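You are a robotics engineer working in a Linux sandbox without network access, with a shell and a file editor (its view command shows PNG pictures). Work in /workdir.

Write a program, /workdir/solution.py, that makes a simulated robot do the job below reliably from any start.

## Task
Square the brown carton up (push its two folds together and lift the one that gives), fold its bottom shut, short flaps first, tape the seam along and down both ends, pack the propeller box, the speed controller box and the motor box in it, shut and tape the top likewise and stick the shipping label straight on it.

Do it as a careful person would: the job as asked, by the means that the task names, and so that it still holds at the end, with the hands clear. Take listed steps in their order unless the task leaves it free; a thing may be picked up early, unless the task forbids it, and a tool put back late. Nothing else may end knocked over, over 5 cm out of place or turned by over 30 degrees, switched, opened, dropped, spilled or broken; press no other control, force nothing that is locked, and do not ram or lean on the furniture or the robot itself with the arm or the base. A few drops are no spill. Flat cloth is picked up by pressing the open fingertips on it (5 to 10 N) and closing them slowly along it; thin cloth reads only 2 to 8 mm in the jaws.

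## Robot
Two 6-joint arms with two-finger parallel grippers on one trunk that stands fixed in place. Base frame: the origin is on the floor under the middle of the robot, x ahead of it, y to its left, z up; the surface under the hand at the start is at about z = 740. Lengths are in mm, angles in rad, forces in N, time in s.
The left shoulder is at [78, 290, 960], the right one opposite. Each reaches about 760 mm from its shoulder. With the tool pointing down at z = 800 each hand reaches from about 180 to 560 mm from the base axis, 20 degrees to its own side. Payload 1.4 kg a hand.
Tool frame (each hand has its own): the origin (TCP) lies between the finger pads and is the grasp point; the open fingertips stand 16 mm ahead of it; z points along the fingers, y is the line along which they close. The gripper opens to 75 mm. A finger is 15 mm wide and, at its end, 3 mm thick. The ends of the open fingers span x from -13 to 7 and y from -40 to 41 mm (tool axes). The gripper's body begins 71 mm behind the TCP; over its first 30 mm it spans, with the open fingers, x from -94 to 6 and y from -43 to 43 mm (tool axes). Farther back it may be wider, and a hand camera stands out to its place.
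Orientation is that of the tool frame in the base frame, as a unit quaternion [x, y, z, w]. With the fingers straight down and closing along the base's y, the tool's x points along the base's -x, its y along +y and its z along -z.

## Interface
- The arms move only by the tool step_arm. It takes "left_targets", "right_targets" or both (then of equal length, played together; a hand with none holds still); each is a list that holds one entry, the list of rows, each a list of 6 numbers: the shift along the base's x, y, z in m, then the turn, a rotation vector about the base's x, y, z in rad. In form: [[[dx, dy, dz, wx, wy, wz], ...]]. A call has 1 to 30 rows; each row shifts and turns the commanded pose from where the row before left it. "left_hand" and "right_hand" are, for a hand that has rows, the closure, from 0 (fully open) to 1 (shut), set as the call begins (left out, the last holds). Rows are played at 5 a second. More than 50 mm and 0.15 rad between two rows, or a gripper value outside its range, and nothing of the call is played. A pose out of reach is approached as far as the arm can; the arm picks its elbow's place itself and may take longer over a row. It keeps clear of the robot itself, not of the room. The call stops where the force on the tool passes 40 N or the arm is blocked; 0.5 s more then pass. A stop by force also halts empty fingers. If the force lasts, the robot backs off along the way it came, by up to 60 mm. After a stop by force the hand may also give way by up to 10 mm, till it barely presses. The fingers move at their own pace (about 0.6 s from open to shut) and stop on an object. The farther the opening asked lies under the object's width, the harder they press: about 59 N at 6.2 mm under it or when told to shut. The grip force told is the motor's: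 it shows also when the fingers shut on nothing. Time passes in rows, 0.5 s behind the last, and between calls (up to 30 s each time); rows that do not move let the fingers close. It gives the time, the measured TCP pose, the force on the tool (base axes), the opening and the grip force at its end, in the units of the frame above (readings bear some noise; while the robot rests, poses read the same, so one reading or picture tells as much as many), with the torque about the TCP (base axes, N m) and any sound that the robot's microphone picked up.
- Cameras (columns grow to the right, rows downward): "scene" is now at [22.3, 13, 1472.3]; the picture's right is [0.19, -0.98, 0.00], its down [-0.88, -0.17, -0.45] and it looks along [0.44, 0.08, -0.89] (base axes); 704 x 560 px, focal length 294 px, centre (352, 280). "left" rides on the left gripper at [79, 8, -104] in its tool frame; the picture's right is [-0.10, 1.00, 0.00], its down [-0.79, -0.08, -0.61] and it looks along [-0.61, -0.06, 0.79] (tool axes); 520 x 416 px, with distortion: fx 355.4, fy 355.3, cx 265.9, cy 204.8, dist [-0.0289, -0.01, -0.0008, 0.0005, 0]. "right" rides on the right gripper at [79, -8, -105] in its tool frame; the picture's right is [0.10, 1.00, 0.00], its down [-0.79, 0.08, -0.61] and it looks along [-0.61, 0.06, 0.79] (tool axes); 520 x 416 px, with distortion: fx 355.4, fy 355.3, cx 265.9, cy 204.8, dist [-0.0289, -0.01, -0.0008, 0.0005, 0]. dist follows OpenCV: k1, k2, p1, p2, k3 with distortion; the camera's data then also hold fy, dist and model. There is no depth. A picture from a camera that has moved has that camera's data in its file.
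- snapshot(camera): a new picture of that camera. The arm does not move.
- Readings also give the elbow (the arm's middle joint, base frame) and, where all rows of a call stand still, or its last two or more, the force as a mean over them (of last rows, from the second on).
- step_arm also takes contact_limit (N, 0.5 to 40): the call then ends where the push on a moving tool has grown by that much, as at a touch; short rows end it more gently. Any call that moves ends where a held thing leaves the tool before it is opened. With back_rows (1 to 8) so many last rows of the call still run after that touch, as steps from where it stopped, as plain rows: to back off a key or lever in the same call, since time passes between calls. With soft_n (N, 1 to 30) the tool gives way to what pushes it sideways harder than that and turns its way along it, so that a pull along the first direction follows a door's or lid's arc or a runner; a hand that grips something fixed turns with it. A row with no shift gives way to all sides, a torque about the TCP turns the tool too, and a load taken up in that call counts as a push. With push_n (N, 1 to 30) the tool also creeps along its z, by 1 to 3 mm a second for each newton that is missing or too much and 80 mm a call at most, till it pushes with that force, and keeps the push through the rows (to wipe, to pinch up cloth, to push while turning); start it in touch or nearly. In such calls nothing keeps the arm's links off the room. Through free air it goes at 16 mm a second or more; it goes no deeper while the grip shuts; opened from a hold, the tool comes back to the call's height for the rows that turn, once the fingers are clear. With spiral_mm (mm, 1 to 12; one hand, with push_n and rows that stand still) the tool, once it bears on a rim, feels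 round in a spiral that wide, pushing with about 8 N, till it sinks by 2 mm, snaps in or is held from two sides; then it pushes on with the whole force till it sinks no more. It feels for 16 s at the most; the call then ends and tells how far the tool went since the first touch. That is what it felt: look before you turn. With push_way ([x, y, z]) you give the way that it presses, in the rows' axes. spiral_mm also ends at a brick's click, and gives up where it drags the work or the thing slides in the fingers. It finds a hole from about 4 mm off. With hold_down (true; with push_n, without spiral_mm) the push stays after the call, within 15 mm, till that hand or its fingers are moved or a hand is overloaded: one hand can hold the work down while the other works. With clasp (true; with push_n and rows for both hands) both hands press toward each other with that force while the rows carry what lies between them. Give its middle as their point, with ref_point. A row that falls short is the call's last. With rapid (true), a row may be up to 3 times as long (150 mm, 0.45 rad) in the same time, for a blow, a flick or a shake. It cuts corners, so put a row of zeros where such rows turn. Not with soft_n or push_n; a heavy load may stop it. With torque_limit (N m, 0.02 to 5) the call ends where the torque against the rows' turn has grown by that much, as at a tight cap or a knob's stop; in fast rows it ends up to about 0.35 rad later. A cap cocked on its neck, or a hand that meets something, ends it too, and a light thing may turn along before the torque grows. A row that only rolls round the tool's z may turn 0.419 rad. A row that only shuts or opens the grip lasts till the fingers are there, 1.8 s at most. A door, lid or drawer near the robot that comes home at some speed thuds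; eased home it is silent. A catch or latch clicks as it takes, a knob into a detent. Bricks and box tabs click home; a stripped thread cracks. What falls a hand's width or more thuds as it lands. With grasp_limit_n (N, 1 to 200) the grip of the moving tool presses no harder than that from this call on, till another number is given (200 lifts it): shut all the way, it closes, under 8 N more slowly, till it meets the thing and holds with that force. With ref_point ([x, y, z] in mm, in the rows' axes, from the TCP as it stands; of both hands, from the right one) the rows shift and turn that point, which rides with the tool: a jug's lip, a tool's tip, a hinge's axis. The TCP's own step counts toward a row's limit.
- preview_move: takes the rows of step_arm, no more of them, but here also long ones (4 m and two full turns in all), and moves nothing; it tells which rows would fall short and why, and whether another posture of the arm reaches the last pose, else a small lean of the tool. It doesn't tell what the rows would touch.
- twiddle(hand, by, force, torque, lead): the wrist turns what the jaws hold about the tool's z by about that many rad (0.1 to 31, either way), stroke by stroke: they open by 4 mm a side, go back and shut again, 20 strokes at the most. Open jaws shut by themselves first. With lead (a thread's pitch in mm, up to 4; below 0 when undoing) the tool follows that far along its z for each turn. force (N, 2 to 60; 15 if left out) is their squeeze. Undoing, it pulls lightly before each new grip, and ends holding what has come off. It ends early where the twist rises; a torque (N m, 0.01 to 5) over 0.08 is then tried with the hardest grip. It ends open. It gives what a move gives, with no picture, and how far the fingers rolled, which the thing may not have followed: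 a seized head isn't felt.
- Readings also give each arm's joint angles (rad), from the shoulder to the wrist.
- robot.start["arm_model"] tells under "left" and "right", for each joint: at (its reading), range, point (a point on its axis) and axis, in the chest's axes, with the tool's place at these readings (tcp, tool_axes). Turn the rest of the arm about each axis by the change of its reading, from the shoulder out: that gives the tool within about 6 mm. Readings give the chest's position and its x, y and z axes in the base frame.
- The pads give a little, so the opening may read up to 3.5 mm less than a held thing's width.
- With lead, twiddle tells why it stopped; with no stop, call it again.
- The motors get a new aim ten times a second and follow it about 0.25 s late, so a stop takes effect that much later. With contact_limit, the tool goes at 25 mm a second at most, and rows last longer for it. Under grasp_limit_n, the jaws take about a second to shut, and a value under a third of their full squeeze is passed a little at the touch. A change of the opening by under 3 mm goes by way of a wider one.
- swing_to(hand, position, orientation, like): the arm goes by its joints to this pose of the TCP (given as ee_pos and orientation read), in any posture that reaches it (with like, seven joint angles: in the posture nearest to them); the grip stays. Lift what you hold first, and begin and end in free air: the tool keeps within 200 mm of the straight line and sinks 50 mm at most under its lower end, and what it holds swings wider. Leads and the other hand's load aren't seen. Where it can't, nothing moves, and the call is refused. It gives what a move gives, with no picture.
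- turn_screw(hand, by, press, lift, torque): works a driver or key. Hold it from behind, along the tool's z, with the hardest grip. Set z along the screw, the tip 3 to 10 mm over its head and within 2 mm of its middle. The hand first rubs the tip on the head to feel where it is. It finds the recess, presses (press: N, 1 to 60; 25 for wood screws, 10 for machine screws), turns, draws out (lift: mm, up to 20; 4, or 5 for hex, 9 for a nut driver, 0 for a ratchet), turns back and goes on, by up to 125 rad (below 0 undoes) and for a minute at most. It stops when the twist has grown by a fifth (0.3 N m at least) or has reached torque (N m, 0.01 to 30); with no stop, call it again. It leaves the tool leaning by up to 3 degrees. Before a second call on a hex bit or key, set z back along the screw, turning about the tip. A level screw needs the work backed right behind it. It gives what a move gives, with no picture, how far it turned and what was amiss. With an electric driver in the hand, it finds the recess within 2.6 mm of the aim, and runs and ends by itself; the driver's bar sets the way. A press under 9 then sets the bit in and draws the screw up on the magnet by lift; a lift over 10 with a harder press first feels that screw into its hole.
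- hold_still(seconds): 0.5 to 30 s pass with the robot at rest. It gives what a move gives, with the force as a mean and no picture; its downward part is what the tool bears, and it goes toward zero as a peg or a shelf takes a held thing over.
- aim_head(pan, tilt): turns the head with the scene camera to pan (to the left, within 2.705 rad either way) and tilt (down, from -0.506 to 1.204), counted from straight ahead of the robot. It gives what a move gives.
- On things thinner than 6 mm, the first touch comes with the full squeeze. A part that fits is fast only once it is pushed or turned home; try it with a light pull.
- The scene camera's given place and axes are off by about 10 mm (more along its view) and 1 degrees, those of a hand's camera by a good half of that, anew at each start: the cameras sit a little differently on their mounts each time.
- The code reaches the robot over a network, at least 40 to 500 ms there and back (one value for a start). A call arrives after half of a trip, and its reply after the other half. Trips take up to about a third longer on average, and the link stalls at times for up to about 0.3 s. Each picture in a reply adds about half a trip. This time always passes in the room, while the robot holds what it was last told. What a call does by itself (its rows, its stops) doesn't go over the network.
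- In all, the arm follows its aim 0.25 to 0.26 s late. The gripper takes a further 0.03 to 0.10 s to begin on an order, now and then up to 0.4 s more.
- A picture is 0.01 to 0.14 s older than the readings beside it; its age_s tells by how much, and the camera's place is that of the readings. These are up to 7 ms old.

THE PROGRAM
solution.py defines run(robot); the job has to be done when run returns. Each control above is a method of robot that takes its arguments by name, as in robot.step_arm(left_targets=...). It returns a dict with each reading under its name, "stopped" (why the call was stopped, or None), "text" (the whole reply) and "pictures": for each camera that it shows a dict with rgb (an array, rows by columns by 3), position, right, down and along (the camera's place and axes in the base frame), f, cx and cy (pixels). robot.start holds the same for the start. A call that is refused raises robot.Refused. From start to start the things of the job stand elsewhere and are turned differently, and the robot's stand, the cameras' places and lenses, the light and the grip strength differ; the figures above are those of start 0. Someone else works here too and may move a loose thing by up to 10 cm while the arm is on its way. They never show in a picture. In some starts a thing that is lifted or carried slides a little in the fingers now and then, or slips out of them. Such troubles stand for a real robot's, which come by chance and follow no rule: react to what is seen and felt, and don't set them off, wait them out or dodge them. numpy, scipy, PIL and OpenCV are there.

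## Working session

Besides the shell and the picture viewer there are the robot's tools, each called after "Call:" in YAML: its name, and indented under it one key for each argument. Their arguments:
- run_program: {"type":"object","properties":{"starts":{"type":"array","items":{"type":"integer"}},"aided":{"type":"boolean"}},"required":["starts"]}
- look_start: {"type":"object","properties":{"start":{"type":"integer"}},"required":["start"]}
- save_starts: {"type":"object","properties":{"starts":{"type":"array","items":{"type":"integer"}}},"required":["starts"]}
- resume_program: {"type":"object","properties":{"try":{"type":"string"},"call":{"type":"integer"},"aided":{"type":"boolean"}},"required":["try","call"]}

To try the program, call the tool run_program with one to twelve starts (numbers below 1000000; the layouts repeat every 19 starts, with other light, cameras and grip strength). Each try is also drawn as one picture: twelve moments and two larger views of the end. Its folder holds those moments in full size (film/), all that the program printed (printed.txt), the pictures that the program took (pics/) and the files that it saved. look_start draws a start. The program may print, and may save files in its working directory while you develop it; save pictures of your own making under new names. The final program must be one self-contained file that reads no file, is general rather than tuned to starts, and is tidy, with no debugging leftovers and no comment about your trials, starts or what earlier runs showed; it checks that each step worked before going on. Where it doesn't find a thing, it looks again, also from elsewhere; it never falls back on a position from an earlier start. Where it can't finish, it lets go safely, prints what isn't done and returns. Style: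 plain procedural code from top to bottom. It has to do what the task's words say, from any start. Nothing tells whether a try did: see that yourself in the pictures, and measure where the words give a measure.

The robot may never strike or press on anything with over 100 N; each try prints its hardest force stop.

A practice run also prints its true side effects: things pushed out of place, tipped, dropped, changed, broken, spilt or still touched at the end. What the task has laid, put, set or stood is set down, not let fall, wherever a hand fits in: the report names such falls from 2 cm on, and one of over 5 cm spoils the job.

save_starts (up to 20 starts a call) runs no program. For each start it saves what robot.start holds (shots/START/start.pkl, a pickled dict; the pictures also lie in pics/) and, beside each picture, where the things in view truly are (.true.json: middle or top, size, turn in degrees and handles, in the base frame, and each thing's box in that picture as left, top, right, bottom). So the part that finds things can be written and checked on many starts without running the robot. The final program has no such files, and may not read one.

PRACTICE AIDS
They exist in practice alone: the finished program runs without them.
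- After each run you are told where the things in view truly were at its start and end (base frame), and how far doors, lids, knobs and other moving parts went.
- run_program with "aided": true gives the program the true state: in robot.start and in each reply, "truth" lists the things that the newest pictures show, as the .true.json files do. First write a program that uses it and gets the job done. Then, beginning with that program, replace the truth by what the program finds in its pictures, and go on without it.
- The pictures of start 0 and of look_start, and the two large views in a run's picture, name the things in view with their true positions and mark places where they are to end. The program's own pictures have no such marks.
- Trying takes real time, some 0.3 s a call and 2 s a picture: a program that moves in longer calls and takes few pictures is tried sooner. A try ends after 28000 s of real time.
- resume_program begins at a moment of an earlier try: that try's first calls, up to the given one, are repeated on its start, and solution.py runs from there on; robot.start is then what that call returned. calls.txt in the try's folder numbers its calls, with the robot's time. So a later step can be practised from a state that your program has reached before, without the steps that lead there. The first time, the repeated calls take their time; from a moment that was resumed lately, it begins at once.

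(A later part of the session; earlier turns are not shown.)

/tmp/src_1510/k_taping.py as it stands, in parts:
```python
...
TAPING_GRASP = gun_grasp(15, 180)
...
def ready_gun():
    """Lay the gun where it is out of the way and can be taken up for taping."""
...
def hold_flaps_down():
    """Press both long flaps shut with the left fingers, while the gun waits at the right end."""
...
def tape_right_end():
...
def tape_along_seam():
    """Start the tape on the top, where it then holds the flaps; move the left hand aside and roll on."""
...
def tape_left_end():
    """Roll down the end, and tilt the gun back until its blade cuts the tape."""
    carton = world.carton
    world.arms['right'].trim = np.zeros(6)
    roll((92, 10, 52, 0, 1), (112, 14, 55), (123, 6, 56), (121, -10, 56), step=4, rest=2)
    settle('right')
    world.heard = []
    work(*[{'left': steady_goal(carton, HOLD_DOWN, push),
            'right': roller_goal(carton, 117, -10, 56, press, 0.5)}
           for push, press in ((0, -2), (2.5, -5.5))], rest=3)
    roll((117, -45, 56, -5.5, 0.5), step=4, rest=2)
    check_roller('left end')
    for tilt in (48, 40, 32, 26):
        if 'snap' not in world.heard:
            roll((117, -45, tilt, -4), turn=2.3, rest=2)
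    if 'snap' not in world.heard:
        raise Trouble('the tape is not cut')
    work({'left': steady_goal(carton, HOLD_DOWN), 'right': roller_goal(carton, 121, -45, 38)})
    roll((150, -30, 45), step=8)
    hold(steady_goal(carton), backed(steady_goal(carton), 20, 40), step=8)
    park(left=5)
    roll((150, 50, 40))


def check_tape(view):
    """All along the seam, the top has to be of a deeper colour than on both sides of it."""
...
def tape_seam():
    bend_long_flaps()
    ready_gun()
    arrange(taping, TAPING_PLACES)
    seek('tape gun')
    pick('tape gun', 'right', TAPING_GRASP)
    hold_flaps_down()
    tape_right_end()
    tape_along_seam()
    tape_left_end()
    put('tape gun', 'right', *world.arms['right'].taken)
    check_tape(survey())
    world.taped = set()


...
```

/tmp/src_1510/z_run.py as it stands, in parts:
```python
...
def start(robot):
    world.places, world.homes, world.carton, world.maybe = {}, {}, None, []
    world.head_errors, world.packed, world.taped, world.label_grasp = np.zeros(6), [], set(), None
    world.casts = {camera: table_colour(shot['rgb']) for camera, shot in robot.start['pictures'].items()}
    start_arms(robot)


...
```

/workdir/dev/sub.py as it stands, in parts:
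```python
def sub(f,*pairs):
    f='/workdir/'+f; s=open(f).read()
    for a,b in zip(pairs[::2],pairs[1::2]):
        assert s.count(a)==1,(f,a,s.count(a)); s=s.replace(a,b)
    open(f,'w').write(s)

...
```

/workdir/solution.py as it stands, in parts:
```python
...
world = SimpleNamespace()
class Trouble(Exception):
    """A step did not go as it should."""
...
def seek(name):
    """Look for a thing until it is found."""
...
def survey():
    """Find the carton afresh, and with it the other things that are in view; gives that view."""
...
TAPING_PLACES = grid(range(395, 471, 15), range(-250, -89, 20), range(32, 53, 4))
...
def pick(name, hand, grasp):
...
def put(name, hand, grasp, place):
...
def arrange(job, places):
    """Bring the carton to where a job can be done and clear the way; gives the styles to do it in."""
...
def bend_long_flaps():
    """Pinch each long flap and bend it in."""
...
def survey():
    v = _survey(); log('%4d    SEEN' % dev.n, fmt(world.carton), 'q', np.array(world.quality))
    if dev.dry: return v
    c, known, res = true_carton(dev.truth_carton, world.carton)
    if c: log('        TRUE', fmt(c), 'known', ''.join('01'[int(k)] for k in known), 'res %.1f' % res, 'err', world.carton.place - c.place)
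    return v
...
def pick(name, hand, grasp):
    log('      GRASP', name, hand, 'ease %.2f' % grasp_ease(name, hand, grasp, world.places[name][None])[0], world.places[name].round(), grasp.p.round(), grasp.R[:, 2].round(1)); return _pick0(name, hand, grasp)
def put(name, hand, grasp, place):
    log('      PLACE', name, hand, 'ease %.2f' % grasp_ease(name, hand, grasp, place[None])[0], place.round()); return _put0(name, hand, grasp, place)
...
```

```bash
cd /workdir; grep -n "PRINT" runs/071_start13[456]/out.txt runs/071_start141/out.txt | cut -c1-220; grep -n -B28 -A12 "PRINT.*left its track" runs/071_start136/out.txt | cut -c1-200
```

```text
runs/071_start134/out.txt:555:PRINT pack the boxes: the fingers do not get round the propeller box
runs/071_start134/out.txt:675:PRINT pack the boxes: the motor box is not where it was seen
runs/071_start134/out.txt:700:PRINT pack the boxes: the motor box is not where it was seen
runs/071_start135/out.txt:384:PRINT tape the bottom: the tape gun is not in the hand
runs/071_start135/out.txt:388:PRINT tape the bottom: stopped in row 3 (right hand): the held thing left the tool; the commanded pose is now the measured one
runs/071_start135/out.txt:961:PRINT tape the top: the right hand could not follow its way
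runs/071_start136/out.txt:402:PRINT tape the bottom: the roller has left its track on the left end
runs/071_start136/out.txt:505:PRINT tape the bottom: stopped in row 1 (right hand): the force on the tool passed its limit at 40 N (the readings are from after the stop); the commanded pose is now the measured one
runs/071_start141/out.txt:66:PRINT make room: stopped in row 8 (right hand): the held thing left the tool; the commanded pose is now the measured one
374- 256  572 work l [ 382. -103.  914.] e [-6.9  6.7 -3.9] [ 1.7  1.5 -0.1] F [  3.2  -3.3 -12.4] w34
375- 256  572 work r [ 499. -242.  857.] e [0.9 1.6 3.2] [ 0.5  0.3 -0.4] F [-3.7  4.2 -0.9] w22
376-      HEARD rip
377- 257  574 work r [ 499. -242.  894.] e [0.7 1.8 0.7] [ 0.6  0.4 -0.4] F [-3.8  4.1 -0.7] w22
378- 258  576 work l [ 382. -103.  914.] e [-6.8  7.  -4. ] [ 1.8  1.4 -0.1] F [  1.6  -1.5 -12.4] w34
379- 258  576 work r [ 499. -242.  896.] e [-1.1  2.   1.5] [0.8 0.3 0.1] F [-0.5  1.  -1.1] w22
380- 259  580 work r [ 484. -224.  931.] e [ 2.8 -0.4  3.8] [ 0.4 -0.4 -0. ] F [ 0.8  0.9 -1.7] w22
381- 260  581 settle r [ 484. -224.  931.] e [ 2.6 -0.3  0.4] [-0.3 -0.6  0.2] F [-0.5 -0.4  0.2] w22
382- 261  583 settle r [ 484. -224.  931.] e [ 1.1 -0.6 -1.7] [-0.2 -0.3  0.1] F [-0.4 -0.2  0.3] w22
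383- 262  584 settle r [ 484. -224.  931.] e [-1.5 -1.4 -1.1] [-0.3  0.1  0.1] F [0.3 0.3 0.2] w22
384- 263  585 settle r [ 484. -224.  931.] e [-1.6  0.5  1. ] [ 0.2  0.3 -0.2] F [ 0.5  0.3 -0.4] w22
385-      HEARD rip
386- 264  588 work r [ 484. -224.  919.] e [-13.6   7.3  -4.1] [ 1.5  3.2 -0.4] F [-0.2  0.4 -6.3] w22
387-      HEARD rip
388- 265  591 work r [ 450. -183.  919.] e [-20.8  11.   -5.3] [2.2 3.9 0.4] F [ 1.1  1.  -8.1] w22
389- 266  594 work l [ 382. -103.  914.] e [-4.7  2.3 -1.3] [0.7 0.8 0. ] F [ 1.3 -0.7 -0.8] w34
390- 267  596 work l [369. -87. 961.] e [-0.4 -1.3  1.4] [-0.3  0.1 -0. ] F [ 0.2 -0.  -0.3] w34
391- 268  600 tape_along_s l [429. -69. 949.] e [-2.   1.9 -4.2] [0.5 0.9 0.4] F [-0.  -0.1  0.3] w0
392- 269  602 work l [429. -69. 910.] e [ 2.7 -4.   9.4] [-1.8 -0.9 -0.2] F [-0.3 -0.  -1.9] w0
393- 270  604 work l [429. -69. 909.] e [ 5.7 -5.   8.3] [-2.1 -1.9 -0.3] F [ -0.7   0.4 -12.3] w0
394-      HEARD rip, rip, rip
395-      HEARD rip
396- 272  612 work r [367. -85. 919.] e [-4.1 -4.2 -6.9] [ 0.3  1.1 -0.6] F [-0.7  0.3 -4.8] w22
397- 273  616 work r [346. -60. 899.] e [-0.4  0.1 -0.6] [-0.6  0.1  0.3] F [ 0.4  0.1 -0. ] w22
398-      HEARD rip, snap
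399- 274  618 work l [429. -69. 909.] e [ 6.1 -4.7  7.8] [-2.  -2.  -0.2] F [ -2.4   2.4 -12.3] w0
400- 274  618 work r [348. -63. 899.] e [  7.  -49.7  15.2] [-6.8 -2.7 -5.8] F [-0.6 -0.3 -0.3] w22
401- 275  621 work r [348. -63. 864.] e [ 12.5 -66.6  49. ] [-12.3  -6.2  -7.2] F [ 0.1 -0.3 -6.8] w22
402:PRINT tape the bottom: the roller has left its track on the left end
403- 275  >> withdraw
404- 276  623 withdraw l [437. -73. 915.] e [ 3.3 -4.1  5. ] [-1.5 -1.1 -0.3] F [-0.6  0.5 -1. ] w26
405- 277  626 withdraw l [442. -34. 967.] e [ 0.4  0.2 -2.2] [0.4 0.2 0.1] F [-0.   0.2  0.5] w26
406- 278  628 withdraw r [ 313. -149.  940.] e [ 0.6  0.2 -0.8] [-0.3 -0.2 -0. ] F [-0.4 -0.2 -0.2] w22
407- 280  635 park r [ 294. -435. 1000.] e [ 1.1 -0.5 -0.4] [0.1 0.1 0.3] F [-0.1  0.1  0.4] w22
408- 280  635 park l [ 329.  324. 1000.] e [-1.3  0.8 -0.7] [ 0.2  0.5 -0.3] F [ 0.2 -0.2  0.3] w26
409-      PLACE tape gun right ease 1.15 [ 457. -686.    8.]
410- 282  >> put tape gun right [ 456.9 -686.4    8.5]
411- 284  645 put r [ 422. -708.  831.] e [-0.2 -0.6 -2.7] [-0.4  0.3 -0.3] F [-0.8  0.6  1.2] w22
412- 285  647 let_go r [ 422. -708.  779.] e [ 0.2  0.3 -2.6] [ 0.1  0.2 -0.2] F [-0.4  0.2  0.8] w22
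413- 286  648 let_go r [ 422. -708.  771.] e [-0.6  1.4 -1.4] [ 0.5  0.1 -0.2] F [ 0.1 -0.1 -1. ] w22
414- 287  650 let_go r [ 422. -708.  771.] e [ 0.3  1.3 -2.2] [ 0.6 -0.2 -0.2] F [-0. -0.  0.] w22
```

```bash
cd /workdir; grep -h -B1 HIT /tmp/dry/{6,7,10,16}/out.txt | grep -v "^--" | cut -c1-120 | paste - - | awk '{print $3,$4,$(NF-3),$(NF-2),$(NF-1),$NF}' | sort | uniq -c; sed -n 440,530p runs/071_start136/out.txt | cut -c1-170
```

```text
      1 play l HIT l-label feeder -10
      1 play l HIT l-label feeder -12
      1 play l HIT l-label feeder -5
      2 play l HIT l-label feeder -6
      3 play l HIT l-label feeder -7
      1 play l HIT l-label feeder 0
      1 play l HIT l-label feeder 1
      1 play l HIT l-label feeder 3
      1 play l HIT l-label feeder 4
      1 play r HIT r-label feeder 1
      2 play r w0 HIT l-fix -0
      1 play r w0 HIT l-fix 2
      1 play r w22 HIT arms 10
 301  676 pick r [ 414. -699.  771.] e [ 0.9 -0.1  0.7] [ 0.2 -0.3 -0.2] F [ 0.  -0.  -0.3] w48
 302  678 pick r [ 414. -699.  771.] e [ 1.4 -4.9  0. ] [-0.7 -0.5 -0.8] F [-0.4  0.9  0.3] w22
 303  680 pick r [ 414. -699.  831.] e [ 0.  -0.5 -0.3] [ 0.1  0.2 -0.7] F [-0.2  0.1  0.4] w22
 303  >> hold_flaps_down
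 305  690 approach r [ 517. -265.  939.] e [ 3.3 -4.1 -3.5] [-0.8 -0.  -0.5] F [-0.4 -0.   1.1] w22
 305  690 approach l [ 382. -104.  964.] e [-1.2 -0.  -3.6] [ 0.6  0.3 -0. ] F [0.1 0.4 0.8] w34
 307  692 work l [ 382. -104.  929.] e [-2.9  1.6 -5. ] [ 0.5  0.1 -0.1] F [-0.1  0.9  1. ] w34
 308  693 settle l [ 382. -104.  929.] e [ 0.7 -0.5 -0.7] [-0.2  0.2 -0.1] F [-0.4  0.1  0.3] w34
 309  695 work l [ 382. -104.  917.] e [ 0.5 -0.1  0.8] [-0.1  0.3 -0.1] F [ 0.1 -0.5 -0.3] w34
 310  697 work l [ 382. -104.  914.] e [-1.9  2.4 -3. ] [ 0.9  0.8 -0.3] F [  0.4  -0.6 -11. ] w34
 311  700 work r [ 510. -257.  857.] e [ 1.6 -1.5 -3.8] [-0.6  0.  -0.3] F [-0.4 -0.4  1. ] w22
 312  701 settle r [ 510. -257.  857.] e [0.2 0.5 0.5] [ 0.1 -0.1  0.1] F [-0.1 -0.  -0.3] w22
 313  702 work r [ 499. -244.  857.] e [-0.3 -0.8  3.3] [ 0.3 -0.2  0.4] F [ 0.7  0.9 -1. ] w22
 314  704 work l [ 382. -104.  914.] e [-1.1  2.3 -2.6] [ 0.7  0.8 -0.1] F [  1.7  -2.6 -11. ] w34
 314  704 work r [ 499. -244.  857.] e [ 2.2 -1.4  2.4] [-0.1 -0.6 -0.2] F [-3.6  4.7 -1. ] w22
      HEARD rip
 315  707 work r [ 499. -244.  894.] e [ 2.  -1.2  1.5] [ 0.2  0.1 -0.2] F [-3.2  4.7 -0.5] w22
 316  708 work l [ 382. -104.  914.] e [-2.   2.5 -3.5] [ 0.9  0.8 -0.3] F [  0.3  -0.5 -10.9] w34
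 316  708 work r [ 499. -244.  896.] e [ 0.4 -1.3  0.9] [ 0.3 -0.1  0.2] F [-0.1  1.6 -0.8] w22
 317  713 work r [ 483. -225.  931.] e [ 1.9 -0.3  4.3] [ 0.2 -0.5  0. ] F [ 0.6  0.7 -1.4] w22
 318  714 settle r [ 483. -225.  931.] e [ 2.1 -1.4  0.6] [-0.3 -0.6  0.1] F [-0.1  0.1 -0.1] w22
 319  715 settle r [ 483. -225.  931.] e [ 1.  -0.5  0.1] [-0.1 -0.2  0.2] F [-0.   0.1 -0.1] w22
      HEARD rip
 320  718 work r [ 483. -225.  919.] e [-1.7  6.7  7.2] [ 1.7  0.7 -0.3] F [-0.   0.8 -9.1] w22
      HEARD rip, rip
 321  721 work r [ 449. -185.  919.] e [-2.3  9.4  7.3] [1.8 0.1 0.8] F [ 1.1  1.3 -9.9] w22
 322  723 work l [ 382. -104.  914.] e [-0.2  0.9 -1. ] [ 0.2  0.5 -0.1] F [ 0.1 -0.6 -0.1] w34
 323  726 work l [369. -89. 961.] e [ 1.6 -1.4  2.4] [-0.4  0.3 -0.1] F [-0.  -0.6 -0.5] w34
 324  729 tape_along_s l [429. -71. 949.] e [ 0.8  0.9 -2.4] [0.2 0.2 0.4] F [-0.3 -0.   0.2] w0
 325  731 work l [429. -71. 910.] e [ 2.1 -4.3  8.7] [-2.1 -0.8 -0.5] F [-0.3 -0.1 -2.1] w0
 326  733 work l [429. -71. 909.] e [ 6.3 -5.7  9.3] [-2.1 -2.1 -0.3] F [ -0.6   0.5 -12.2] w0
      HEARD rip, rip, rip, rip
      HEARD rip
 328  741 work r [367. -87. 919.] e [ 1.8 -1.2  1.3] [-0.5 -0.   0.1] F [-2.   0.1 -6. ] w22
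 329  746 work r [346. -61. 899.] e [-0.7  5.8  0.8] [0.6 0.3 0.5] F [ 0.2 -0.2  0.2] w22
 330  747 settle r [346. -61. 899.] e [-0.5  4.8 -1.7] [1.  0.2 0.4] F [-0.1 -0.5 -0. ] w22
 331  748 settle r [346. -61. 899.] e [-1.1  4.5 -2.1] [0.8 0.2 0.4] F [ 0.3 -0.4  0. ] w22
 332  749 settle r [346. -61. 899.] e [-1.3  4.1 -1.7] [0.5 0.3 0.5] F [ 0.6 -0.3  0. ] w22
 333  750 settle r [346. -61. 899.] e [-1.3  4.1 -1.7] [0.5 0.3 0.5] F [ 0.6 -0.3  0. ] w22
      HEARD rip
 334  753 work l [429. -71. 909.] e [ 5.7 -3.4  7.8] [-1.5 -1.6 -0.1] F [ -2.1   1.8 -12.3] w0
 334  753 work r [348. -64. 899.] e [-4.8  7.7 -4.1] [1.  0.8 1.1] F [ 6.6 -4.6 -0.9] w22
      HEARD rip, rip
 335  755 work r [348. -64. 864.] e [-3.  9. -2.] [1.4 0.4 1.1] F [ 5.5 -4.9 -1.3] w22
 336  757 work r [348. -64. 864.] e [-2.6  7.3  0.5] [ 1.3 -0.1  0.6] F [ 5.5 -3.5 -1.9] w22
      HEARD snap
 337  759 work r [348. -64. 864.] e [-2.6  8.2  1.7] [ 1.7 -0.4  0.3] F [ 7.3 -3.  -3.7] w22
 338  760 work l [429. -71. 909.] e [ 7.  -4.2  8.9] [-1.7 -2.  -0.1] F [ -0.6   0.  -12.3] w0
 338  760 work r [346. -61. 864.] e [-0.2  4.6  2.7] [ 0.5 -0.3  0.3] F [ 2.1  0.1 -1.8] w22
 339  762 work r [327. -39. 879.] e [  3.6 -16.1   0.1] [-2.8 -0.8 -1. ] F [-1.   1.   0.2] w22
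 340  766 work l [432. -56. 961.] e [-2.1 -1.5 -0.6] [-0.3  0.8 -0.3] F [ 0.4 -0.1 -0.3] w0
 341  770 park l [ 329.  324. 1000.] e [-0.4  0.4 -0.6] [ 0.2 -0.  -0.2] F [-0.1 -0.   0.5] w0
 342  773 work r [327. -39. 959.] e [  4.9 -11.1   3.4] [-1.7 -1.2 -1.3] F [-0.1  0.8 -1. ] w22
      PLACE tape gun right ease 1.26 [ 449. -677.    9.]
 342  >> put tape gun right [ 448.8 -677.1    9. ]
 344  784 put r [ 414. -699.  831.] e [-1.4 -2.9 -1.6] [-0.3  0.5 -0.4] F [0.1 0.4 0.6] w22
 345  786 let_go r [ 414. -699.  779.] e [ 4.1 -3.4  9.4] [ 0.  -2.1 -0.5] F [ 0.8 -0.  -3.2] w22
 346  787 settle r [ 414. -699.  779.] e [ 5.3 -2.   8.2] [-0.1 -2.1 -0.2] F [ 0.2 -0.1 -2.6] w22
 347  789 settle r [ 414. -699.  779.] e [ 5.1 -3.   7. ] [-0.4 -1.9 -0. ] F [ 0.   0.2 -2.1] w22
 348  790 settle r [ 414. -699.  779.] e [ 4.7 -2.4  6.5] [-0.3 -1.9 -0. ] F [ 0.   0.2 -2. ] w22
 349  791 settle r [ 414. -699.  779.] e [ 4.7 -2.4  6.5] [-0.3 -1.9 -0. ] F [ 0.   0.2 -2. ] w22
 350  792 let_go r [ 414. -699.  771.] e [ 4.1 -2.8  5.2] [-0.5 -1.6 -0.1] F [-0.1  0.3 -2.5] w22
 351  794 let_go r [ 414. -699.  771.] e [ 2.7 -2.  -2.3] [-0.2 -1.2 -0.4] F [-0.8  0.9  0.2] w22
      !! stopped in row 1 (right hand): the force on the tool passed its limit at 40 N (the readings are from after the stop); the commanded pose is now the measured one
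 352  794 let_go r [ 414. -699.  771.] e [ -3.8   3.6 -10.3] [ 0.6  1.4 -0.1] F [-1.5  0.4  4.6] w48
PRINT tape the bottom: stopped in row 1 (right hand): the force on the tool passed its limit at 40 N (the readings are from after the stop); the commanded pose is now the
 352  >> withdraw
 353  796 withdraw l [327. 324. 998.] e [-1.3  1.2 -1.3] [0.2 0.3 0.3] F [ 0.1 -0.4  0.8] w26
 354  798 withdraw l [ 314.  323. 1067.] e [-0.8  1.6 -1.1] [ 0.2 -0.   0.5] F [-0.1 -0.7  0.8] w26
 355  800 withdraw r [ 410. -696.  761.] e [-0.9  4.  -1.1] [0.8 0.2 0.4] F [ 0.3 -0.6 -0.3] w58
 356  802 withdraw r [ 398. -698.  829.] e [ 0.4  3.  -5.3] [0.4 0.5 0.5] F [-0.8 -0.1  1.6] w58
 357  807 park l [ 329.  324. 1000.] e [-1.9  3.4 -1.6] [0.5 0.5 0.5] F [ 0.2 -1.4  0.8] w26
 357  807 park r [ 294. -435. 1000.] e [-1.   0.2 -3.7] [-0.2  0.2  0. ] F [-0.6  0.3  2.1] w58
 360    FIND scene propeller box [516.8 195.  121.5] q 0.80 err [  3.8 -16.   -0.5]
 360    FIND scene speed controller box [400.2 187.1 -32.2] q 0.49 err [  7.2 -12.9  -2.2]
 360    SEEN T1 [ 424.5 -154.2   40.2] wall 88 flaps [90 86 90 86  2  1  1  1] q 0.6374860656319546
        TRUE T1 [ 428.4 -144.3   41.3] wall 89 flaps [90 86 90 90  0  1  1  0] known 10111011 res 0.6 err [ -4.  -10.   -1.1]
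 361    FIND scene tape gun None q 0.22 err None
 362  813 park r [ 107. -566. 1000.] e [-0.2  0.4 -2.4] [0.3 0.7 1.1] F [-0.7  0.1  0.8] w58
 362  813 park l [ 324.  356. 1000.] e [-0.9  0.3 -2.5] [0.3 0.5 0.2] F [-0.2  0.2  1.6] w26
 363    FIND scene tape gun [ 463.9 -670.5    9. ] q 0.69 err None
 363  >> put_aside tape gun
 363  >> relocate tape gun
 364  817 park l [ 329.  324. 1000.] e [-1.   1.1 -3.1] [0.2 0.6 0.2] F [-0.1 -0.4  1.9] w26
 364  817 park r [ 294. -435. 1000.] e [-4.   3.3 -3. ] [ 0.8  0.7 -0.1] F [ 0.2 -0.1  1.5] w58
 365    FIND scene tape gun None q 0.21 err None
 366  820 park r [ 107. -566. 1000.] e [-1.5 -1.3  1.3] [-0.   0.5  0.6] F [ 0.3 -0.2 -0.7] w58
 366  820 park l [ 324.  356. 1000.] e [-0.6 -1.1 -2.7] [0.3 0.5 0.1] F [-0.4  1.   1.9] w26
 367    FIND scene tape gun [ 463.4 -671.     8.8] q 0.69 err None
      GRASP tape gun right ease 1.45 [ 463. -671.    9.] [-54. -16. 771.] [ 0.5  0.  -0.9]
 367  >> pick tape gun right
```

View /workdir/runs/071_start136/film.png

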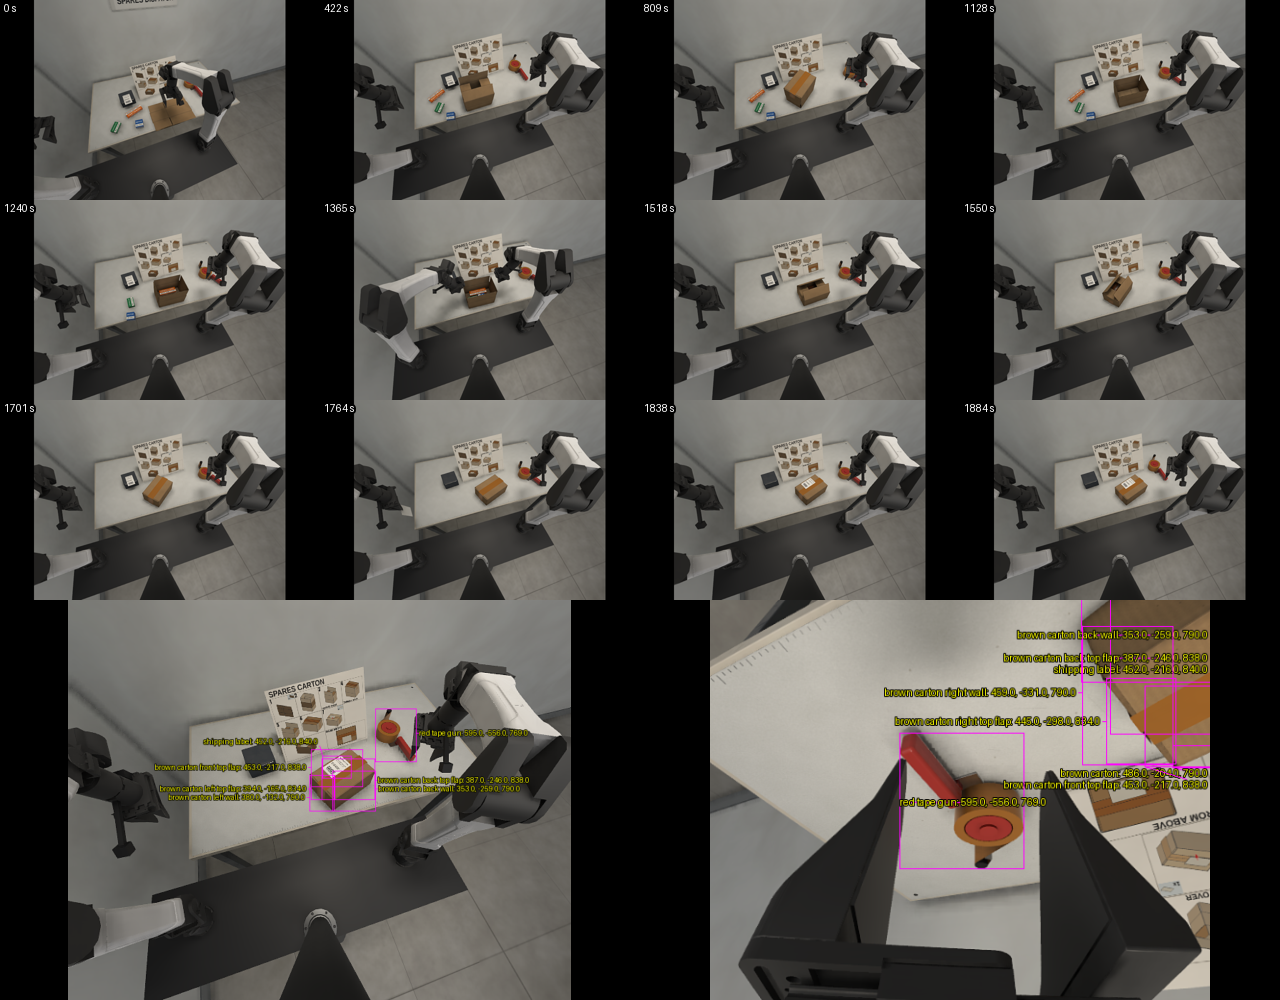

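```bash
cd /workdir; sed -n 950,975p runs/071_start135/out.txt | cut -c1-190; echo; sed -n 543,556p runs/071_start134/out.txt | cut -c1-170; sed -n 664,715p runs/071_start134/out.txt | cut -c1-150 | grep -v "withdraw\|park\|TRUE"
```

```text
 614 1432 work l [433. -94. 892.] e [-0.8 -0.  -3.3] [ 0.1  0.4 -0. ] F [-0.1  0.3  0.3] w0
 615 1436 park l [ 329.  324. 1000.] e [-0.7 -0.6 -2.5] [ 0.1  0.5 -0. ] F [-0.3  0.5  1.5] w0
 616 1439 work r [328. -76. 890.] e [3.7 8.8 1.6] [ 1.  -0.7  0.2] F [-1.5 -1.  -0.6] w22
      PLACE tape gun right ease 1.45 [ 479. -635.   21.]
 616  >> put tape gun right [ 478.9 -634.7   20.9]
 618 1450 put r [ 449. -664.  831.] e [-3.2 -0.  -1.6] [-0.3  0.5 -0.9] F [-0.4  0.8  0.7] w22
 619 1452 let_go r [ 449. -664.  779.] e [ 0.5 -1.8  1.6] [-0.1 -0.6 -0.8] F [-0.2  0.7 -0.4] w22
 620 1453 let_go r [ 449. -664.  771.] e [ 2.8 -0.5  5.6] [ 0.2 -1.5 -0.7] F [-0.1  0.4 -2.8] w22
 621 1454 let_go r [ 449. -664.  771.] e [ 2.4 -1.   4.1] [ 0.1 -1.8 -0.8] F [-0.2  0.8 -1.7] w22
      !! right hand : row 1 (row 1: the arm can't take that pose from this posture; short by 0.0 mm and 0.07 rad)
 622 1456 let_go r [ 449. -664.  771.] e [ 2.7 -1.5  4.9] [ 0.1 -2.  -0.8] F [-0.   0.8 -2. ] w48
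PRINT tape the top: the right hand could not follow its way
 622  >> withdraw
 623 1458 withdraw l [327. 324. 997.] e [-0.4 -0.5 -0.5] [0.  0.1 0.2] F [-0.1  0.3  0.3] w26
 624 1460 withdraw l [ 315.  322. 1066.] e [-0.4  0.5 -1.1] [ 0.3 -0.1  0.6] F [-0.3  0.1  0.6] w26
 625 1462 withdraw r [ 452. -665.  776.] e [ -4.8   6.6 -15.9] [ 0.9 -2.1 -0.3] F [-1.5  2.9  0.3] w58
 626 1464 withdraw r [ 438. -670.  844.] e [ 0.4  1.7 -1. ] [-1.2 -3.4 -0.1] F [-2.1  3.2 -1.3] w58
 627 1469 park l [ 329.  324. 1000.] e [-3.  -0.7 -1.4] [-0.   0.7  0.2] F [0.2 0.3 0.6] w26
 627 1469 park r [ 294. -435. 1000.] e [ 0.3 -0.7 -1.5] [3.3 1.8 1.1] F [ 2.9  1.4 -1.2] w58
 630    SEEN T3 [ 424.3 -192.3   39.6] wall 90 flaps [90 87 90 87 90 86 90 86] q [  0.9 151.  151. ]
        TRUE T3 [ 434.2 -195.3   38.9] wall 90 flaps [90 87 90 87 90 86 90 90] known 00001011 res 0.6 err [-10.    2.9   0.7]
 631    FIND scene tape gun [ 487.  -632.8   20.6] q 0.54 err [-8.   5.2  1.6]
 631  >> put_aside tape gun
 631  >> relocate tape gun
 632    FIND scene tape gun [ 487.8 -633.3   20.2] q 0.54 err [-7.2  4.7  1.2]
      GRASP tape gun right ease 1.33 [ 488. -633.   20.] [-54. -16. 771.] [ 0.5  0.  -0.9]

 356    FIND scene propeller box [ 398.   148.5 -141. ] q 0.95 err [-7.   4.5  0. ]
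 356  >> relocate propeller box
 357    FIND scene propeller box [ 397.8  148.5 -140.9] q 0.94 err [-7.2  4.5  0.1]
      GRASP propeller box left ease 1.45 [ 398.  148. -141.] [  0.   0. 750.] [-0.3  0.  -1. ]
 357  >> pick propeller box left
 358  814 come_over l [383. 136. 822.] e [-0.2 -0.  -1.9] [ 0.1 -0.   0. ] F [-0.1  0.2  0.2] w64
 359    FIND left propeller box [ 395.3  151.8 -140.5] q 1.02 err [-9.7  7.8  0.5]
 360  818 pick l [395. 152. 750.] e [-2.3 -2.9 15.6] [ 0.9 -0.6 -0.4] F [  6.4   1.3 -12. ] w64
 361  819 settle l [395. 152. 750.] e [ 3.8 -3.9 14.1] [ 0.3 -1.6 -0.3] F [ 3.9  0.8 -8.5] w64
 362  820 settle l [395. 152. 750.] e [ 4.  -3.7 13. ] [ 0.2 -1.5 -0.5] F [ 3.3  0.6 -7.5] w64
 363  821 settle l [395. 152. 750.] e [ 5.7 -4.1 13.1] [-0.1 -1.9 -0.5] F [ 2.6  0.5 -6.7] w64
 364  822 settle l [395. 152. 750.] e [ 6.  -4.7 12.4] [-0.4 -2.1 -0.4] F [ 2.2  0.7 -6.3] w64
PRINT pack the boxes: the fingers do not get round the propeller box
 364  >> withdraw
 441    FIND scene motor box [578.   70.3 101.4] q 0.81 err [-16.    6.3   2.4]
 441  >> relocate motor box
 442    FIND scene motor box [579.8  70.3  99.9] q 0.80 err [-14.2   6.3   0.9]
      GRASP motor box left ease 1.05 [580.  70. 100.] [  0.   0. 764.] [-0.  -0.5 -0.9]
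 442  >> pick motor box left
 443  988 come_over l [543.  64. 829.] e [-2.8 -0.7 -2.5] [ 0.4  0.5 -0.2] F [0.5 0.3 0.1] w75
 444    FIND left motor box [581.  69.  87.] q 0.77 err [-13.   5. -12.]
 445  991 come_over l [544.  71. 829.] e [-1.6  0.8 -2.8] [0.1 0.2 0.1] F [-0.4  0.2  0.7] w75
 446    FIND left motor box [581.   69.   78.8] q 0.75 err [-13.    5.  -20.2]
 447  993 come_over l [544.  76. 829.] e [-2.7 -0.5 -4.4] [ 0.   0.4 -0.3] F [-0.5  0.5  1.2] w75
 448    FIND left motor box [589.1  72.8  99.9] q 0.81 err [-4.9  8.8  0.9]
PRINT pack the boxes: the motor box is not where it was seen
 456    FIND scene motor box [578.6  69.8  98.1] q 0.81 err [-15.4   5.8  -0.9]
 456    FIND scene tape gun None q 0.35 err None
 456    SEEN T3 [ 393.9 -210.1   -2.9] wall 89 flaps [90 86 89 86  2  3  1  2] q 0.3463353263236566
 456  >> arrange packing
      ease max 1.16 at [ 393.9 -210.1   -2.9], n>0.7: 1 of 1
      << arrange [-1, None]
 457    FIND scene motor box [578.6  69.8  98.1] q 0.81 err [-15.4   5.8  -0.9]
 457  >> relocate motor box
 458    FIND scene motor box [578.   70.3 101.4] q 0.81 err [-16.    6.3   2.4]
      << relocate False
 458  >> relocate motor box
 459    FIND scene motor box [578.   70.3  99.4] q 0.81 err [-16.    6.3   0.4]
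      GRASP motor box left ease 0.35 [578.  70.  99.] [  0.   0. 764.] [-0.  -0.5 -0.9]
 459  >> pick motor box left
 460 1013 come_over l [541.  64. 829.] e [-5.7 -0.8 -6.3] [ 0.5  0.4 -0.1] F [0.  1.  0.7] w75
 461    FIND left motor box [580.5  69.2  86.2] q 0.77 err [-13.5   5.2 -12.8]
PRINT pack the boxes: the motor box is not where it was seen
 469    FIND scene motor box [578.3  70.7 101.2] q 0.80 err [-15.7   6.7   2.2]
 469    FIND scene tape gun None q 0.34 err None
 469    SEEN T3 [ 394.  -210.1   -3. ] wall 89 flaps [90 86 89 86  2  2  1  2] q 0.34275425830756795
 469  >> arrange packing
      ease max 0.30 at [ 394.  -210.1   -3. ], n>0.7: 0 of 1
      ease max 1.25 at [ 350. -210.  -10.], n>0.7: 98 of 125
      ease max 1.25 at [ 380. -250.  -10.], n>0.7: 48 of 75
```

```bash
cd /workdir; cat > /tmp/e.py <<'E'
exec(open('/workdir/dev/sub.py').read())
sub('src/k_taping.py',"""        raise Trouble('the tape is not cut')
""","""        raise Trouble('the tape is not cut')
    world.tape_cut = True
""")
sub('src/k_taping.py',"""    bend_long_flaps()
    ready_gun()
    arrange(taping, TAPING_PLACES)
    seek('tape gun')
    pick('tape gun', 'right', TAPING_GRASP)
    hold_flaps_down()
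    tape_right_end()
    tape_along_seam()
    tape_left_end()
    put('tape gun', 'right', *world.arms['right'].taken)
    check_tape(survey())
""","""    if not world.tape_cut:
        bend_long_flaps()
        ready_gun()
        arrange(taping, TAPING_PLACES)
        seek('tape gun')
        pick('tape gun', 'right', TAPING_GRASP)
        hold_flaps_down()
        tape_right_end()
        tape_along_seam()
        tape_left_end()
        put('tape gun', 'right', *world.arms['right'].taken)
    world.tape_cut = False
    check_tape(survey())
""")
sub('src/z_run.py',"""    world.head_errors, world.packed, world.taped, world.label_grasp = np.zeros(6), [], set(), None
""","""    world.head_errors, world.packed, world.label_grasp = np.zeros(6), [], None
    world.taped, world.tape_cut = set(), False
""")
E
python3 /tmp/e.py; python3 dev/unused.py; awk 'length>110' src/*.py; dev/build.sh; grep -n "quality" solution.py; wc solution.py; sed -n '/^def free_way/,/^def park/p' solution.py | head -60
```

```text
unused MAX_TROUBLES
weight_torques {'axes', 'p'}
motor_aims {'aim'}
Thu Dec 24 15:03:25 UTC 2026
  2499  14358 112667 solution.py
def free_way(hand, start, end, jaws, other, solids):
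    """Joints from start to end that keep clear of the boxes and of the other arm's spheres."""
    def room(q):
        spheres = np.array([arm_spheres(hand, q, width, world.arms[hand].goal.cargo) for width in jaws])
        return np.minimum(clearance(spheres, solids), sphere_gap(spheres, other) - 20)

    def line(*stops):
        stops = np.array(stops)
        return resample(stops, (np.abs(np.diff(stops, axis=0)).max(1) / 0.06).astype(int) + 1)

    def widening(path):
        """How fast the room grows away from the ends (mm per rad), until there is enough of it."""
        rooms = room(path)
        rates = [(rooms - there[:, None] + 3) / (np.abs(path - q).max(1) + 1e-6)
                 for q, there in zip((start, end), room_at_ends.T)]
        return np.max(rates, 0)[rooms < 30].min(initial=1000)

    room_at_ends = room(np.array([start, end]))
    best, raised = line(start, end), np.array([0, -0.15, -0.15, 0.15, 0, 0])
    rate = widening(best)
    for spread, enough in ((0.5, 75), (1, 65), (1.5, 50), (2, 35), (3, 25), (4, 25)):
        if rate >= enough:
            break
        vias = np.array([start, end]) + spread * (raised + world.random.normal(0, 0.15, (120, 2, 6)))
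        vias += world.random.uniform(0, 0.5, (120, 2, 1)) * np.array([end - start, start - end])
        vias = np.clip(vias, LOWEST + 0.1, HIGHEST - 0.1)
        paths = [line(start, *via, end) for via in vias[room(vias).min((0, 2)) > 25]]
        for path in sorted(paths, key=len)[:40]:
            if rate < enough:
                rate, best = max((rate, best), (widening(path), path), key=lambda found: found[0])
    if rate < 25:
        raise Trouble('the %s arm has no free way' % hand)
    return best


def travel(rest=2, **goals):
    """Bring the hands through free air to their goals, together where that is safe."""
    solids = np.concatenate([obstacles(), TABLE_TOP])
    ends, jaws, paths = {}, {}, {}
    for hand, goal in goals.items():
        ends[hand], margin = solve(hand, goal)
        if margin < 0:
            raise Trouble('the %s hand cannot reach there' % hand)
        jaws[hand] = {goal.jaws or goal.cargo.width, opening(hand)}

    def spheres(hand, q):
        return arm_spheres(hand, q, max(jaws[hand]), goals[hand].cargo)

    def follow(paths):
        for hand, path in paths.items():
            arm = world.arms[hand]
            arm.trim = np.zeros(6)
            pace = 0.7 if arm.goal.cargo.name else 1.0
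            rows = np.r_[0, np.cumsum(rows_needed(hand, path, 42 * pace, 0.125 * pace) + 1e-6)]
            t = np.linspace(0, 1, int(rows[-1]) + 3)[1:]
            eased = rows[-1] * np.interp(t, [0, t[0], 1 - t[0], 1], [0, t[0] / 2, 1 - t[0] / 2, 1])
            paths[hand] = np.array([np.interp(eased, rows, joint) for joint in path.T]).T
        count = max(len(path) for path in paths.values())
        return {hand: path[np.minimum(np.arange(count), len(path) - 1)] for hand, path in paths.items()}
```

```bash
cd /workdir; grep -n MAX_TROUBLES -r src dev/*.py | head -3; cp solution.py dev/final_v2.py
```

```text
dev/insp.py:13:MAX_TROUBLES = 7
dev/x2.py:48:    if dev.troubles > globals().get('MAX_TROUBLES', 5) or world.reply["time"] > 2700: raise Abort()
```

Call:
run_program:
  starts: [145,146,147,148,149,150,151,152,153,154,155,156]

```text
start 145: the program ran to its end; ended at 1518 s after 644 calls; force stops 0; side effects: none; picture: runs/072_start145/film.png
truly, at the start (base frame, mm): brown carton middle [376.0, -191.0, 742.0], turned -72.0 degrees; propeller box middle [448.0, 3.0, 754.0], turned -177.0 degrees; brown carton inside top [336.0, -204.0, 813.0], turned -72.0 degrees; speed controller box middle [314.0, 217.0, 753.0], turned 131.0 degrees; motor box middle [298.0, 75.0, 761.0], turned 31.0 degrees; shipping label middle [435.0, 175.0, 815.0], turned -107.0 degrees; brown carton left bottom flap middle [289.0, -182.0, 748.0], turned to 0.0 degrees (shut 90.0, open 0.0); brown carton left wall middle [365.0, -157.0, 748.0], turned to 2.0 degrees (shut 90.0, open 0.0); brown carton front bottom flap middle [296.0, -216.0, 742.0], turned to 0.0 degrees (shut 90.0, open 0.0); label feeder middle [467.0, 165.0, 777.0], turned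 -107.0 degrees; brown carton left top flap middle [441.0, -133.0, 748.0], turned to 0.0 degrees (shut 90.0, open 0.0); brown carton front top flap middle [456.0, -165.0, 742.0], turned to 0.0 degrees (shut 90.0, open 0.0); brown carton back bottom flap middle [339.0, -350.0, 751.0], turned to 0.0 degrees (shut 90.0, open 0.0); brown carton back wall middle [419.0, -324.0, 751.0], turned to 178.0 degrees (shut 90.0, open 0.0); brown carton back top flap middle [499.0, -298.0, 751.0], turned to 0.0 degrees (shut 90.0, open 0.0); red tape gun middle [445.0, -522.0, 769.0], turned 10.0 degrees
truly, at the end (base frame, mm): speed controller box middle [353.0, -126.0, 760.0], turned 142.0 degrees; motor box middle [415.0, -177.0, 767.0], turned -126.0 degrees; shipping label middle [441.0, -119.0, 840.0], turned -126.0 degrees; red tape gun middle [448.0, -521.0, 769.0], turned 10.0 degrees; label feeder middle [467.0, 165.0, 777.0], turned -107.0 degrees; brown carton back top flap middle [394.0, -182.0, 838.0], turned to 90.0 degrees (shut 90.0, open 0.0); brown carton back wall middle [373.0, -210.0, 790.0], turned to 91.8 degrees (shut 90.0, open 0.0); brown carton right wall middle [499.0, -216.0, 790.0], turned to 88.2 degrees (shut 90.0, open 0.0); brown carton left top flap middle [358.0, -108.0, 834.0], turned to 89.9 degrees (shut 90.0, open 0.0); brown carton front top flap middle [434.0, -121.0, 838.0], turned to 90.2 degrees (shut 90.0, open 0.0); brown carton left wall middle [329.0, -87.0, 790.0], turned to 88.2 degrees (shut 90.0, open 0.0); brown carton front bottom flap middle [434.0, -121.0, 742.0], turned to 90.0 degrees (shut 90.0, open 0.0)
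truly, parts that move: brown carton left bottom flap turns from 90 (shut) to 0 (open) degrees: 0 at the start, 0 to 145.2 on the way, 89.7 at the end; brown carton left wall turns from 90 (shut) to 0 (open) degrees: 2 at the start, 2 to 135 on the way, 88.2 at the end; brown carton front bottom flap turns from 90 (shut) to 0 (open) degrees: 0 at the start, -1.5 to 90.3 on the way, 90 at the end; brown carton left top flap turns from 90 (shut) to 0 (open) degrees: 0 at the start, -1.5 to 147.8 on the way, 89.9 at the end; brown carton front top flap turns from 90 (shut) to 0 (open) degrees: 0 at the start, -0.4 to 90.3 on the way, 90.2 at the end; brown carton back bottom flap turns from 90 (shut) to 0 (open) degrees: 0 at the start, -1.5 to 90.3 on the way, 89.9 at the end; brown carton back wall turns from 90 (shut) to 0 (open) degrees: 178 at the start, 45 to 178 on the way, 91.8 at the end; brown carton back top flap turns from 90 (shut) to 0 (open) degrees: 0 at the start, 0 to 90.4 on the way, 90 at the end
take the label: stopped in row 6 (left hand): the held thing left the tool; the commanded pose is now the measured one
lay the label on the top: the carton has moved

start 146: the program ran to its end; ended at 1637 s after 623 calls; force stops 0; side effects: none; picture: runs/072_start146/film.png
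truly, at the start (base frame, mm): brown carton middle [365.0, -180.0, 742.0], turned -90.0 degrees; propeller box middle [278.0, 204.0, 754.0], turned -5.0 degrees; brown carton inside top [323.0, -180.0, 813.0], turned -90.0 degrees; speed controller box middle [349.0, 105.0, 753.0], turned 49.0 degrees; motor box middle [240.0, -21.0, 761.0], turned 166.0 degrees; shipping label middle [468.0, 50.0, 815.0], turned -90.0 degrees; brown carton left wall middle [365.0, -145.0, 748.0], turned to 2.0 degrees (shut 90.0, open 0.0); brown carton left bottom flap middle [285.0, -145.0, 748.0], turned to 0.0 degrees (shut 90.0, open 0.0); brown carton front bottom flap middle [281.0, -180.0, 742.0], turned to 0.0 degrees (shut 90.0, open 0.0); brown carton left top flap middle [445.0, -145.0, 748.0], turned to 0.0 degrees (shut 90.0, open 0.0); brown carton front top flap middle [449.0, -180.0, 742.0], turned to 0.0 degrees (shut 90.0, open 0.0); brown carton back wall middle [365.0, -320.0, 751.0], turned to 178.0 degrees (shut 90.0, open 0.0); brown carton back bottom flap middle [281.0, -320.0, 751.0], turned to 0.0 degrees (shut 90.0, open 0.0); label feeder middle [501.0, 50.0, 777.0], turned -90.0 degrees; brown carton back top flap middle [449.0, -320.0, 751.0], turned to 0.0 degrees (shut 90.0, open 0.0); carton leaflet middle [699.0, -250.0, 873.0], turned -90.0 degrees
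truly, at the end (base frame, mm): propeller box middle [466.0, -138.0, 761.0], turned 126.0 degrees; speed controller box middle [383.0, -127.0, 760.0], turned 127.0 degrees; motor box middle [430.0, -188.0, 766.0], turned 128.0 degrees; shipping label middle [461.0, -145.0, 840.0], turned -143.0 degrees; red tape gun middle [389.0, -538.0, 769.0], turned 9.0 degrees; brown carton back top flap middle [408.0, -188.0, 838.0], turned to 89.9 degrees (shut 90.0, open 0.0); brown carton back wall middle [380.0, -210.0, 790.0], turned to 90.8 degrees (shut 90.0, open 0.0); brown carton right top flap middle [480.0, -222.0, 834.0], turned to 89.9 degrees (shut 90.0, open 0.0); brown carton right wall middle [501.0, -251.0, 790.0], turned to 89.2 degrees (shut 90.0, open 0.0); brown carton front top flap middle [465.0, -143.0, 838.0], turned to 90.3 degrees (shut 90.0, open 0.0); brown carton left top flap middle [394.0, -109.0, 834.0], turned to 89.9 degrees (shut 90.0, open 0.0); label feeder middle [501.0, 50.0, 777.0], turned -90.0 degrees; brown carton left wall middle [372.0, -81.0, 790.0], turned to 89.2 degrees (shut 90.0, open 0.0)
truly, parts that move: brown carton left wall turns from 90 (shut) to 0 (open) degrees: 2 at the start, 2 to 135 on the way, 89.2 at the end; brown carton left bottom flap turns from 90 (shut) to 0 (open) degrees: 0 at the start, 0 to 144.2 on the way, 89.7 at the end; brown carton front bottom flap turns from 90 (shut) to 0 (open) degrees: 0 at the start, -0.3 to 90.2 on the way, 89.9 at the end; brown carton left top flap turns from 90 (shut) to 0 (open) degrees: 0 at the start, -1.5 to 144.8 on the way, 89.9 at the end; brown carton front top flap turns from 90 (shut) to 0 (open) degrees: 0 at the start, -0.4 to 90.3 on the way, 90.3 at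 the end; brown carton back wall turns from 90 (shut) to 0 (open) degrees: 178 at the start, 45 to 178 on the way, 90.8 at the end; brown carton back bottom flap turns from 90 (shut) to 0 (open) degrees: 0 at the start, -0.2 to 90.4 on the way, 90 at the end; brown carton back top flap turns from 90 (shut) to 0 (open) degrees: 0 at the start, -0.5 to 90.3 on the way, 89.9 at the end

start 147: the program ran to its end; ended at 1599 s after 663 calls; force stops 0; side effects: none; picture: runs/072_start147/film.png
truly, at the start (base frame, mm): brown carton middle [433.0, -275.0, 742.0], turned -74.0 degrees; propeller box middle [496.0, 69.0, 754.0], turned 72.0 degrees; brown carton inside top [393.0, -286.0, 813.0], turned -74.0 degrees; speed controller box middle [389.0, 152.0, 753.0], turned 54.0 degrees; motor box middle [344.0, -13.0, 761.0], turned 53.0 degrees; shipping label middle [588.0, 43.0, 815.0], turned -85.0 degrees; brown carton left bottom flap middle [347.0, -263.0, 748.0], turned to 0.0 degrees (shut 90.0, open 0.0); brown carton front bottom flap middle [353.0, -298.0, 742.0], turned to 0.0 degrees (shut 90.0, open 0.0); brown carton left wall middle [424.0, -241.0, 748.0], turned to 2.0 degrees (shut 90.0, open 0.0); brown carton left top flap middle [501.0, -219.0, 748.0], turned to 0.0 degrees (shut 90.0, open 0.0); brown carton back bottom flap middle [391.0, -432.0, 751.0], turned to 0.0 degrees (shut 90.0, open 0.0); brown carton front top flap middle [514.0, -251.0, 742.0], turned to 0.0 degrees (shut 90.0, open 0.0); brown carton back wall middle [472.0, -409.0, 751.0], turned to 178.0 degrees (shut 90.0, open 0.0); brown carton back top flap middle [552.0, -386.0, 751.0], turned to 0.0 degrees (shut 90.0, open 0.0)
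truly, at the end (base frame, mm): brown carton middle [492.0, -241.0, 790.0], turned -71.0 degrees; motor box middle [413.0, -288.0, 767.0], turned 20.0 degrees; shipping label middle [464.0, -251.0, 840.0], turned -161.0 degrees; brown carton right top flap middle [447.0, -334.0, 834.0], turned to 89.8 degrees (shut 90.0, open 0.0); brown carton back top flap middle [391.0, -279.0, 838.0], turned to 89.9 degrees (shut 90.0, open 0.0); brown carton back wall middle [357.0, -291.0, 790.0], turned to 91.7 degrees (shut 90.0, open 0.0); brown carton right wall middle [459.0, -367.0, 790.0], turned to 88.3 degrees (shut 90.0, open 0.0); brown carton front top flap middle [458.0, -252.0, 838.0], turned to 90.2 degrees (shut 90.0, open 0.0); brown carton left top flap middle [403.0, -198.0, 834.0], turned to 89.8 degrees (shut 90.0, open 0.0); red tape gun middle [484.0, -588.0, 769.0], turned 24.0 degrees; brown carton front bottom flap middle [458.0, -252.0, 742.0], turned to 90.0 degrees (shut 90.0, open 0.0); brown carton left wall middle [390.0, -165.0, 790.0], turned to 88.3 degrees (shut 90.0, open 0.0)
truly, parts that move: brown carton left bottom flap turns from 90 (shut) to 0 (open) degrees: 0 at the start, 0 to 143.4 on the way, 89.7 at the end; brown carton front bottom flap turns from 90 (shut) to 0 (open) degrees: 0 at the start, -1.5 to 90.4 on the way, 90 at the end; brown carton left wall turns from 90 (shut) to 0 (open) degrees: 2 at the start, 2 to 135 on the way, 88.3 at the end; brown carton left top flap turns from 90 (shut) to 0 (open) degrees: 0 at the start, -0.8 to 145 on the way, 89.8 at the end; brown carton back bottom flap turns from 90 (shut) to 0 (open) degrees: 0 at the start, -1.5 to 90.3 on the way, 89.9 at the end; brown carton front top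 flap turns from 90 (shut) to 0 (open) degrees: 0 at the start, -0.2 to 90.2 on the way, 90.2 at the end; brown carton back wall turns from 90 (shut) to 0 (open) degrees: 178 at the start, 45 to 178 on the way, 91.7 at the end; brown carton back top flap turns from 90 (shut) to 0 (open) degrees: 0 at the start, 0 to 90.4 on the way, 89.9 at the end

start 148: the program ran to its end; ended at 1463 s after 616 calls; force stops 0; side effects: none; picture: runs/072_start148/film.png
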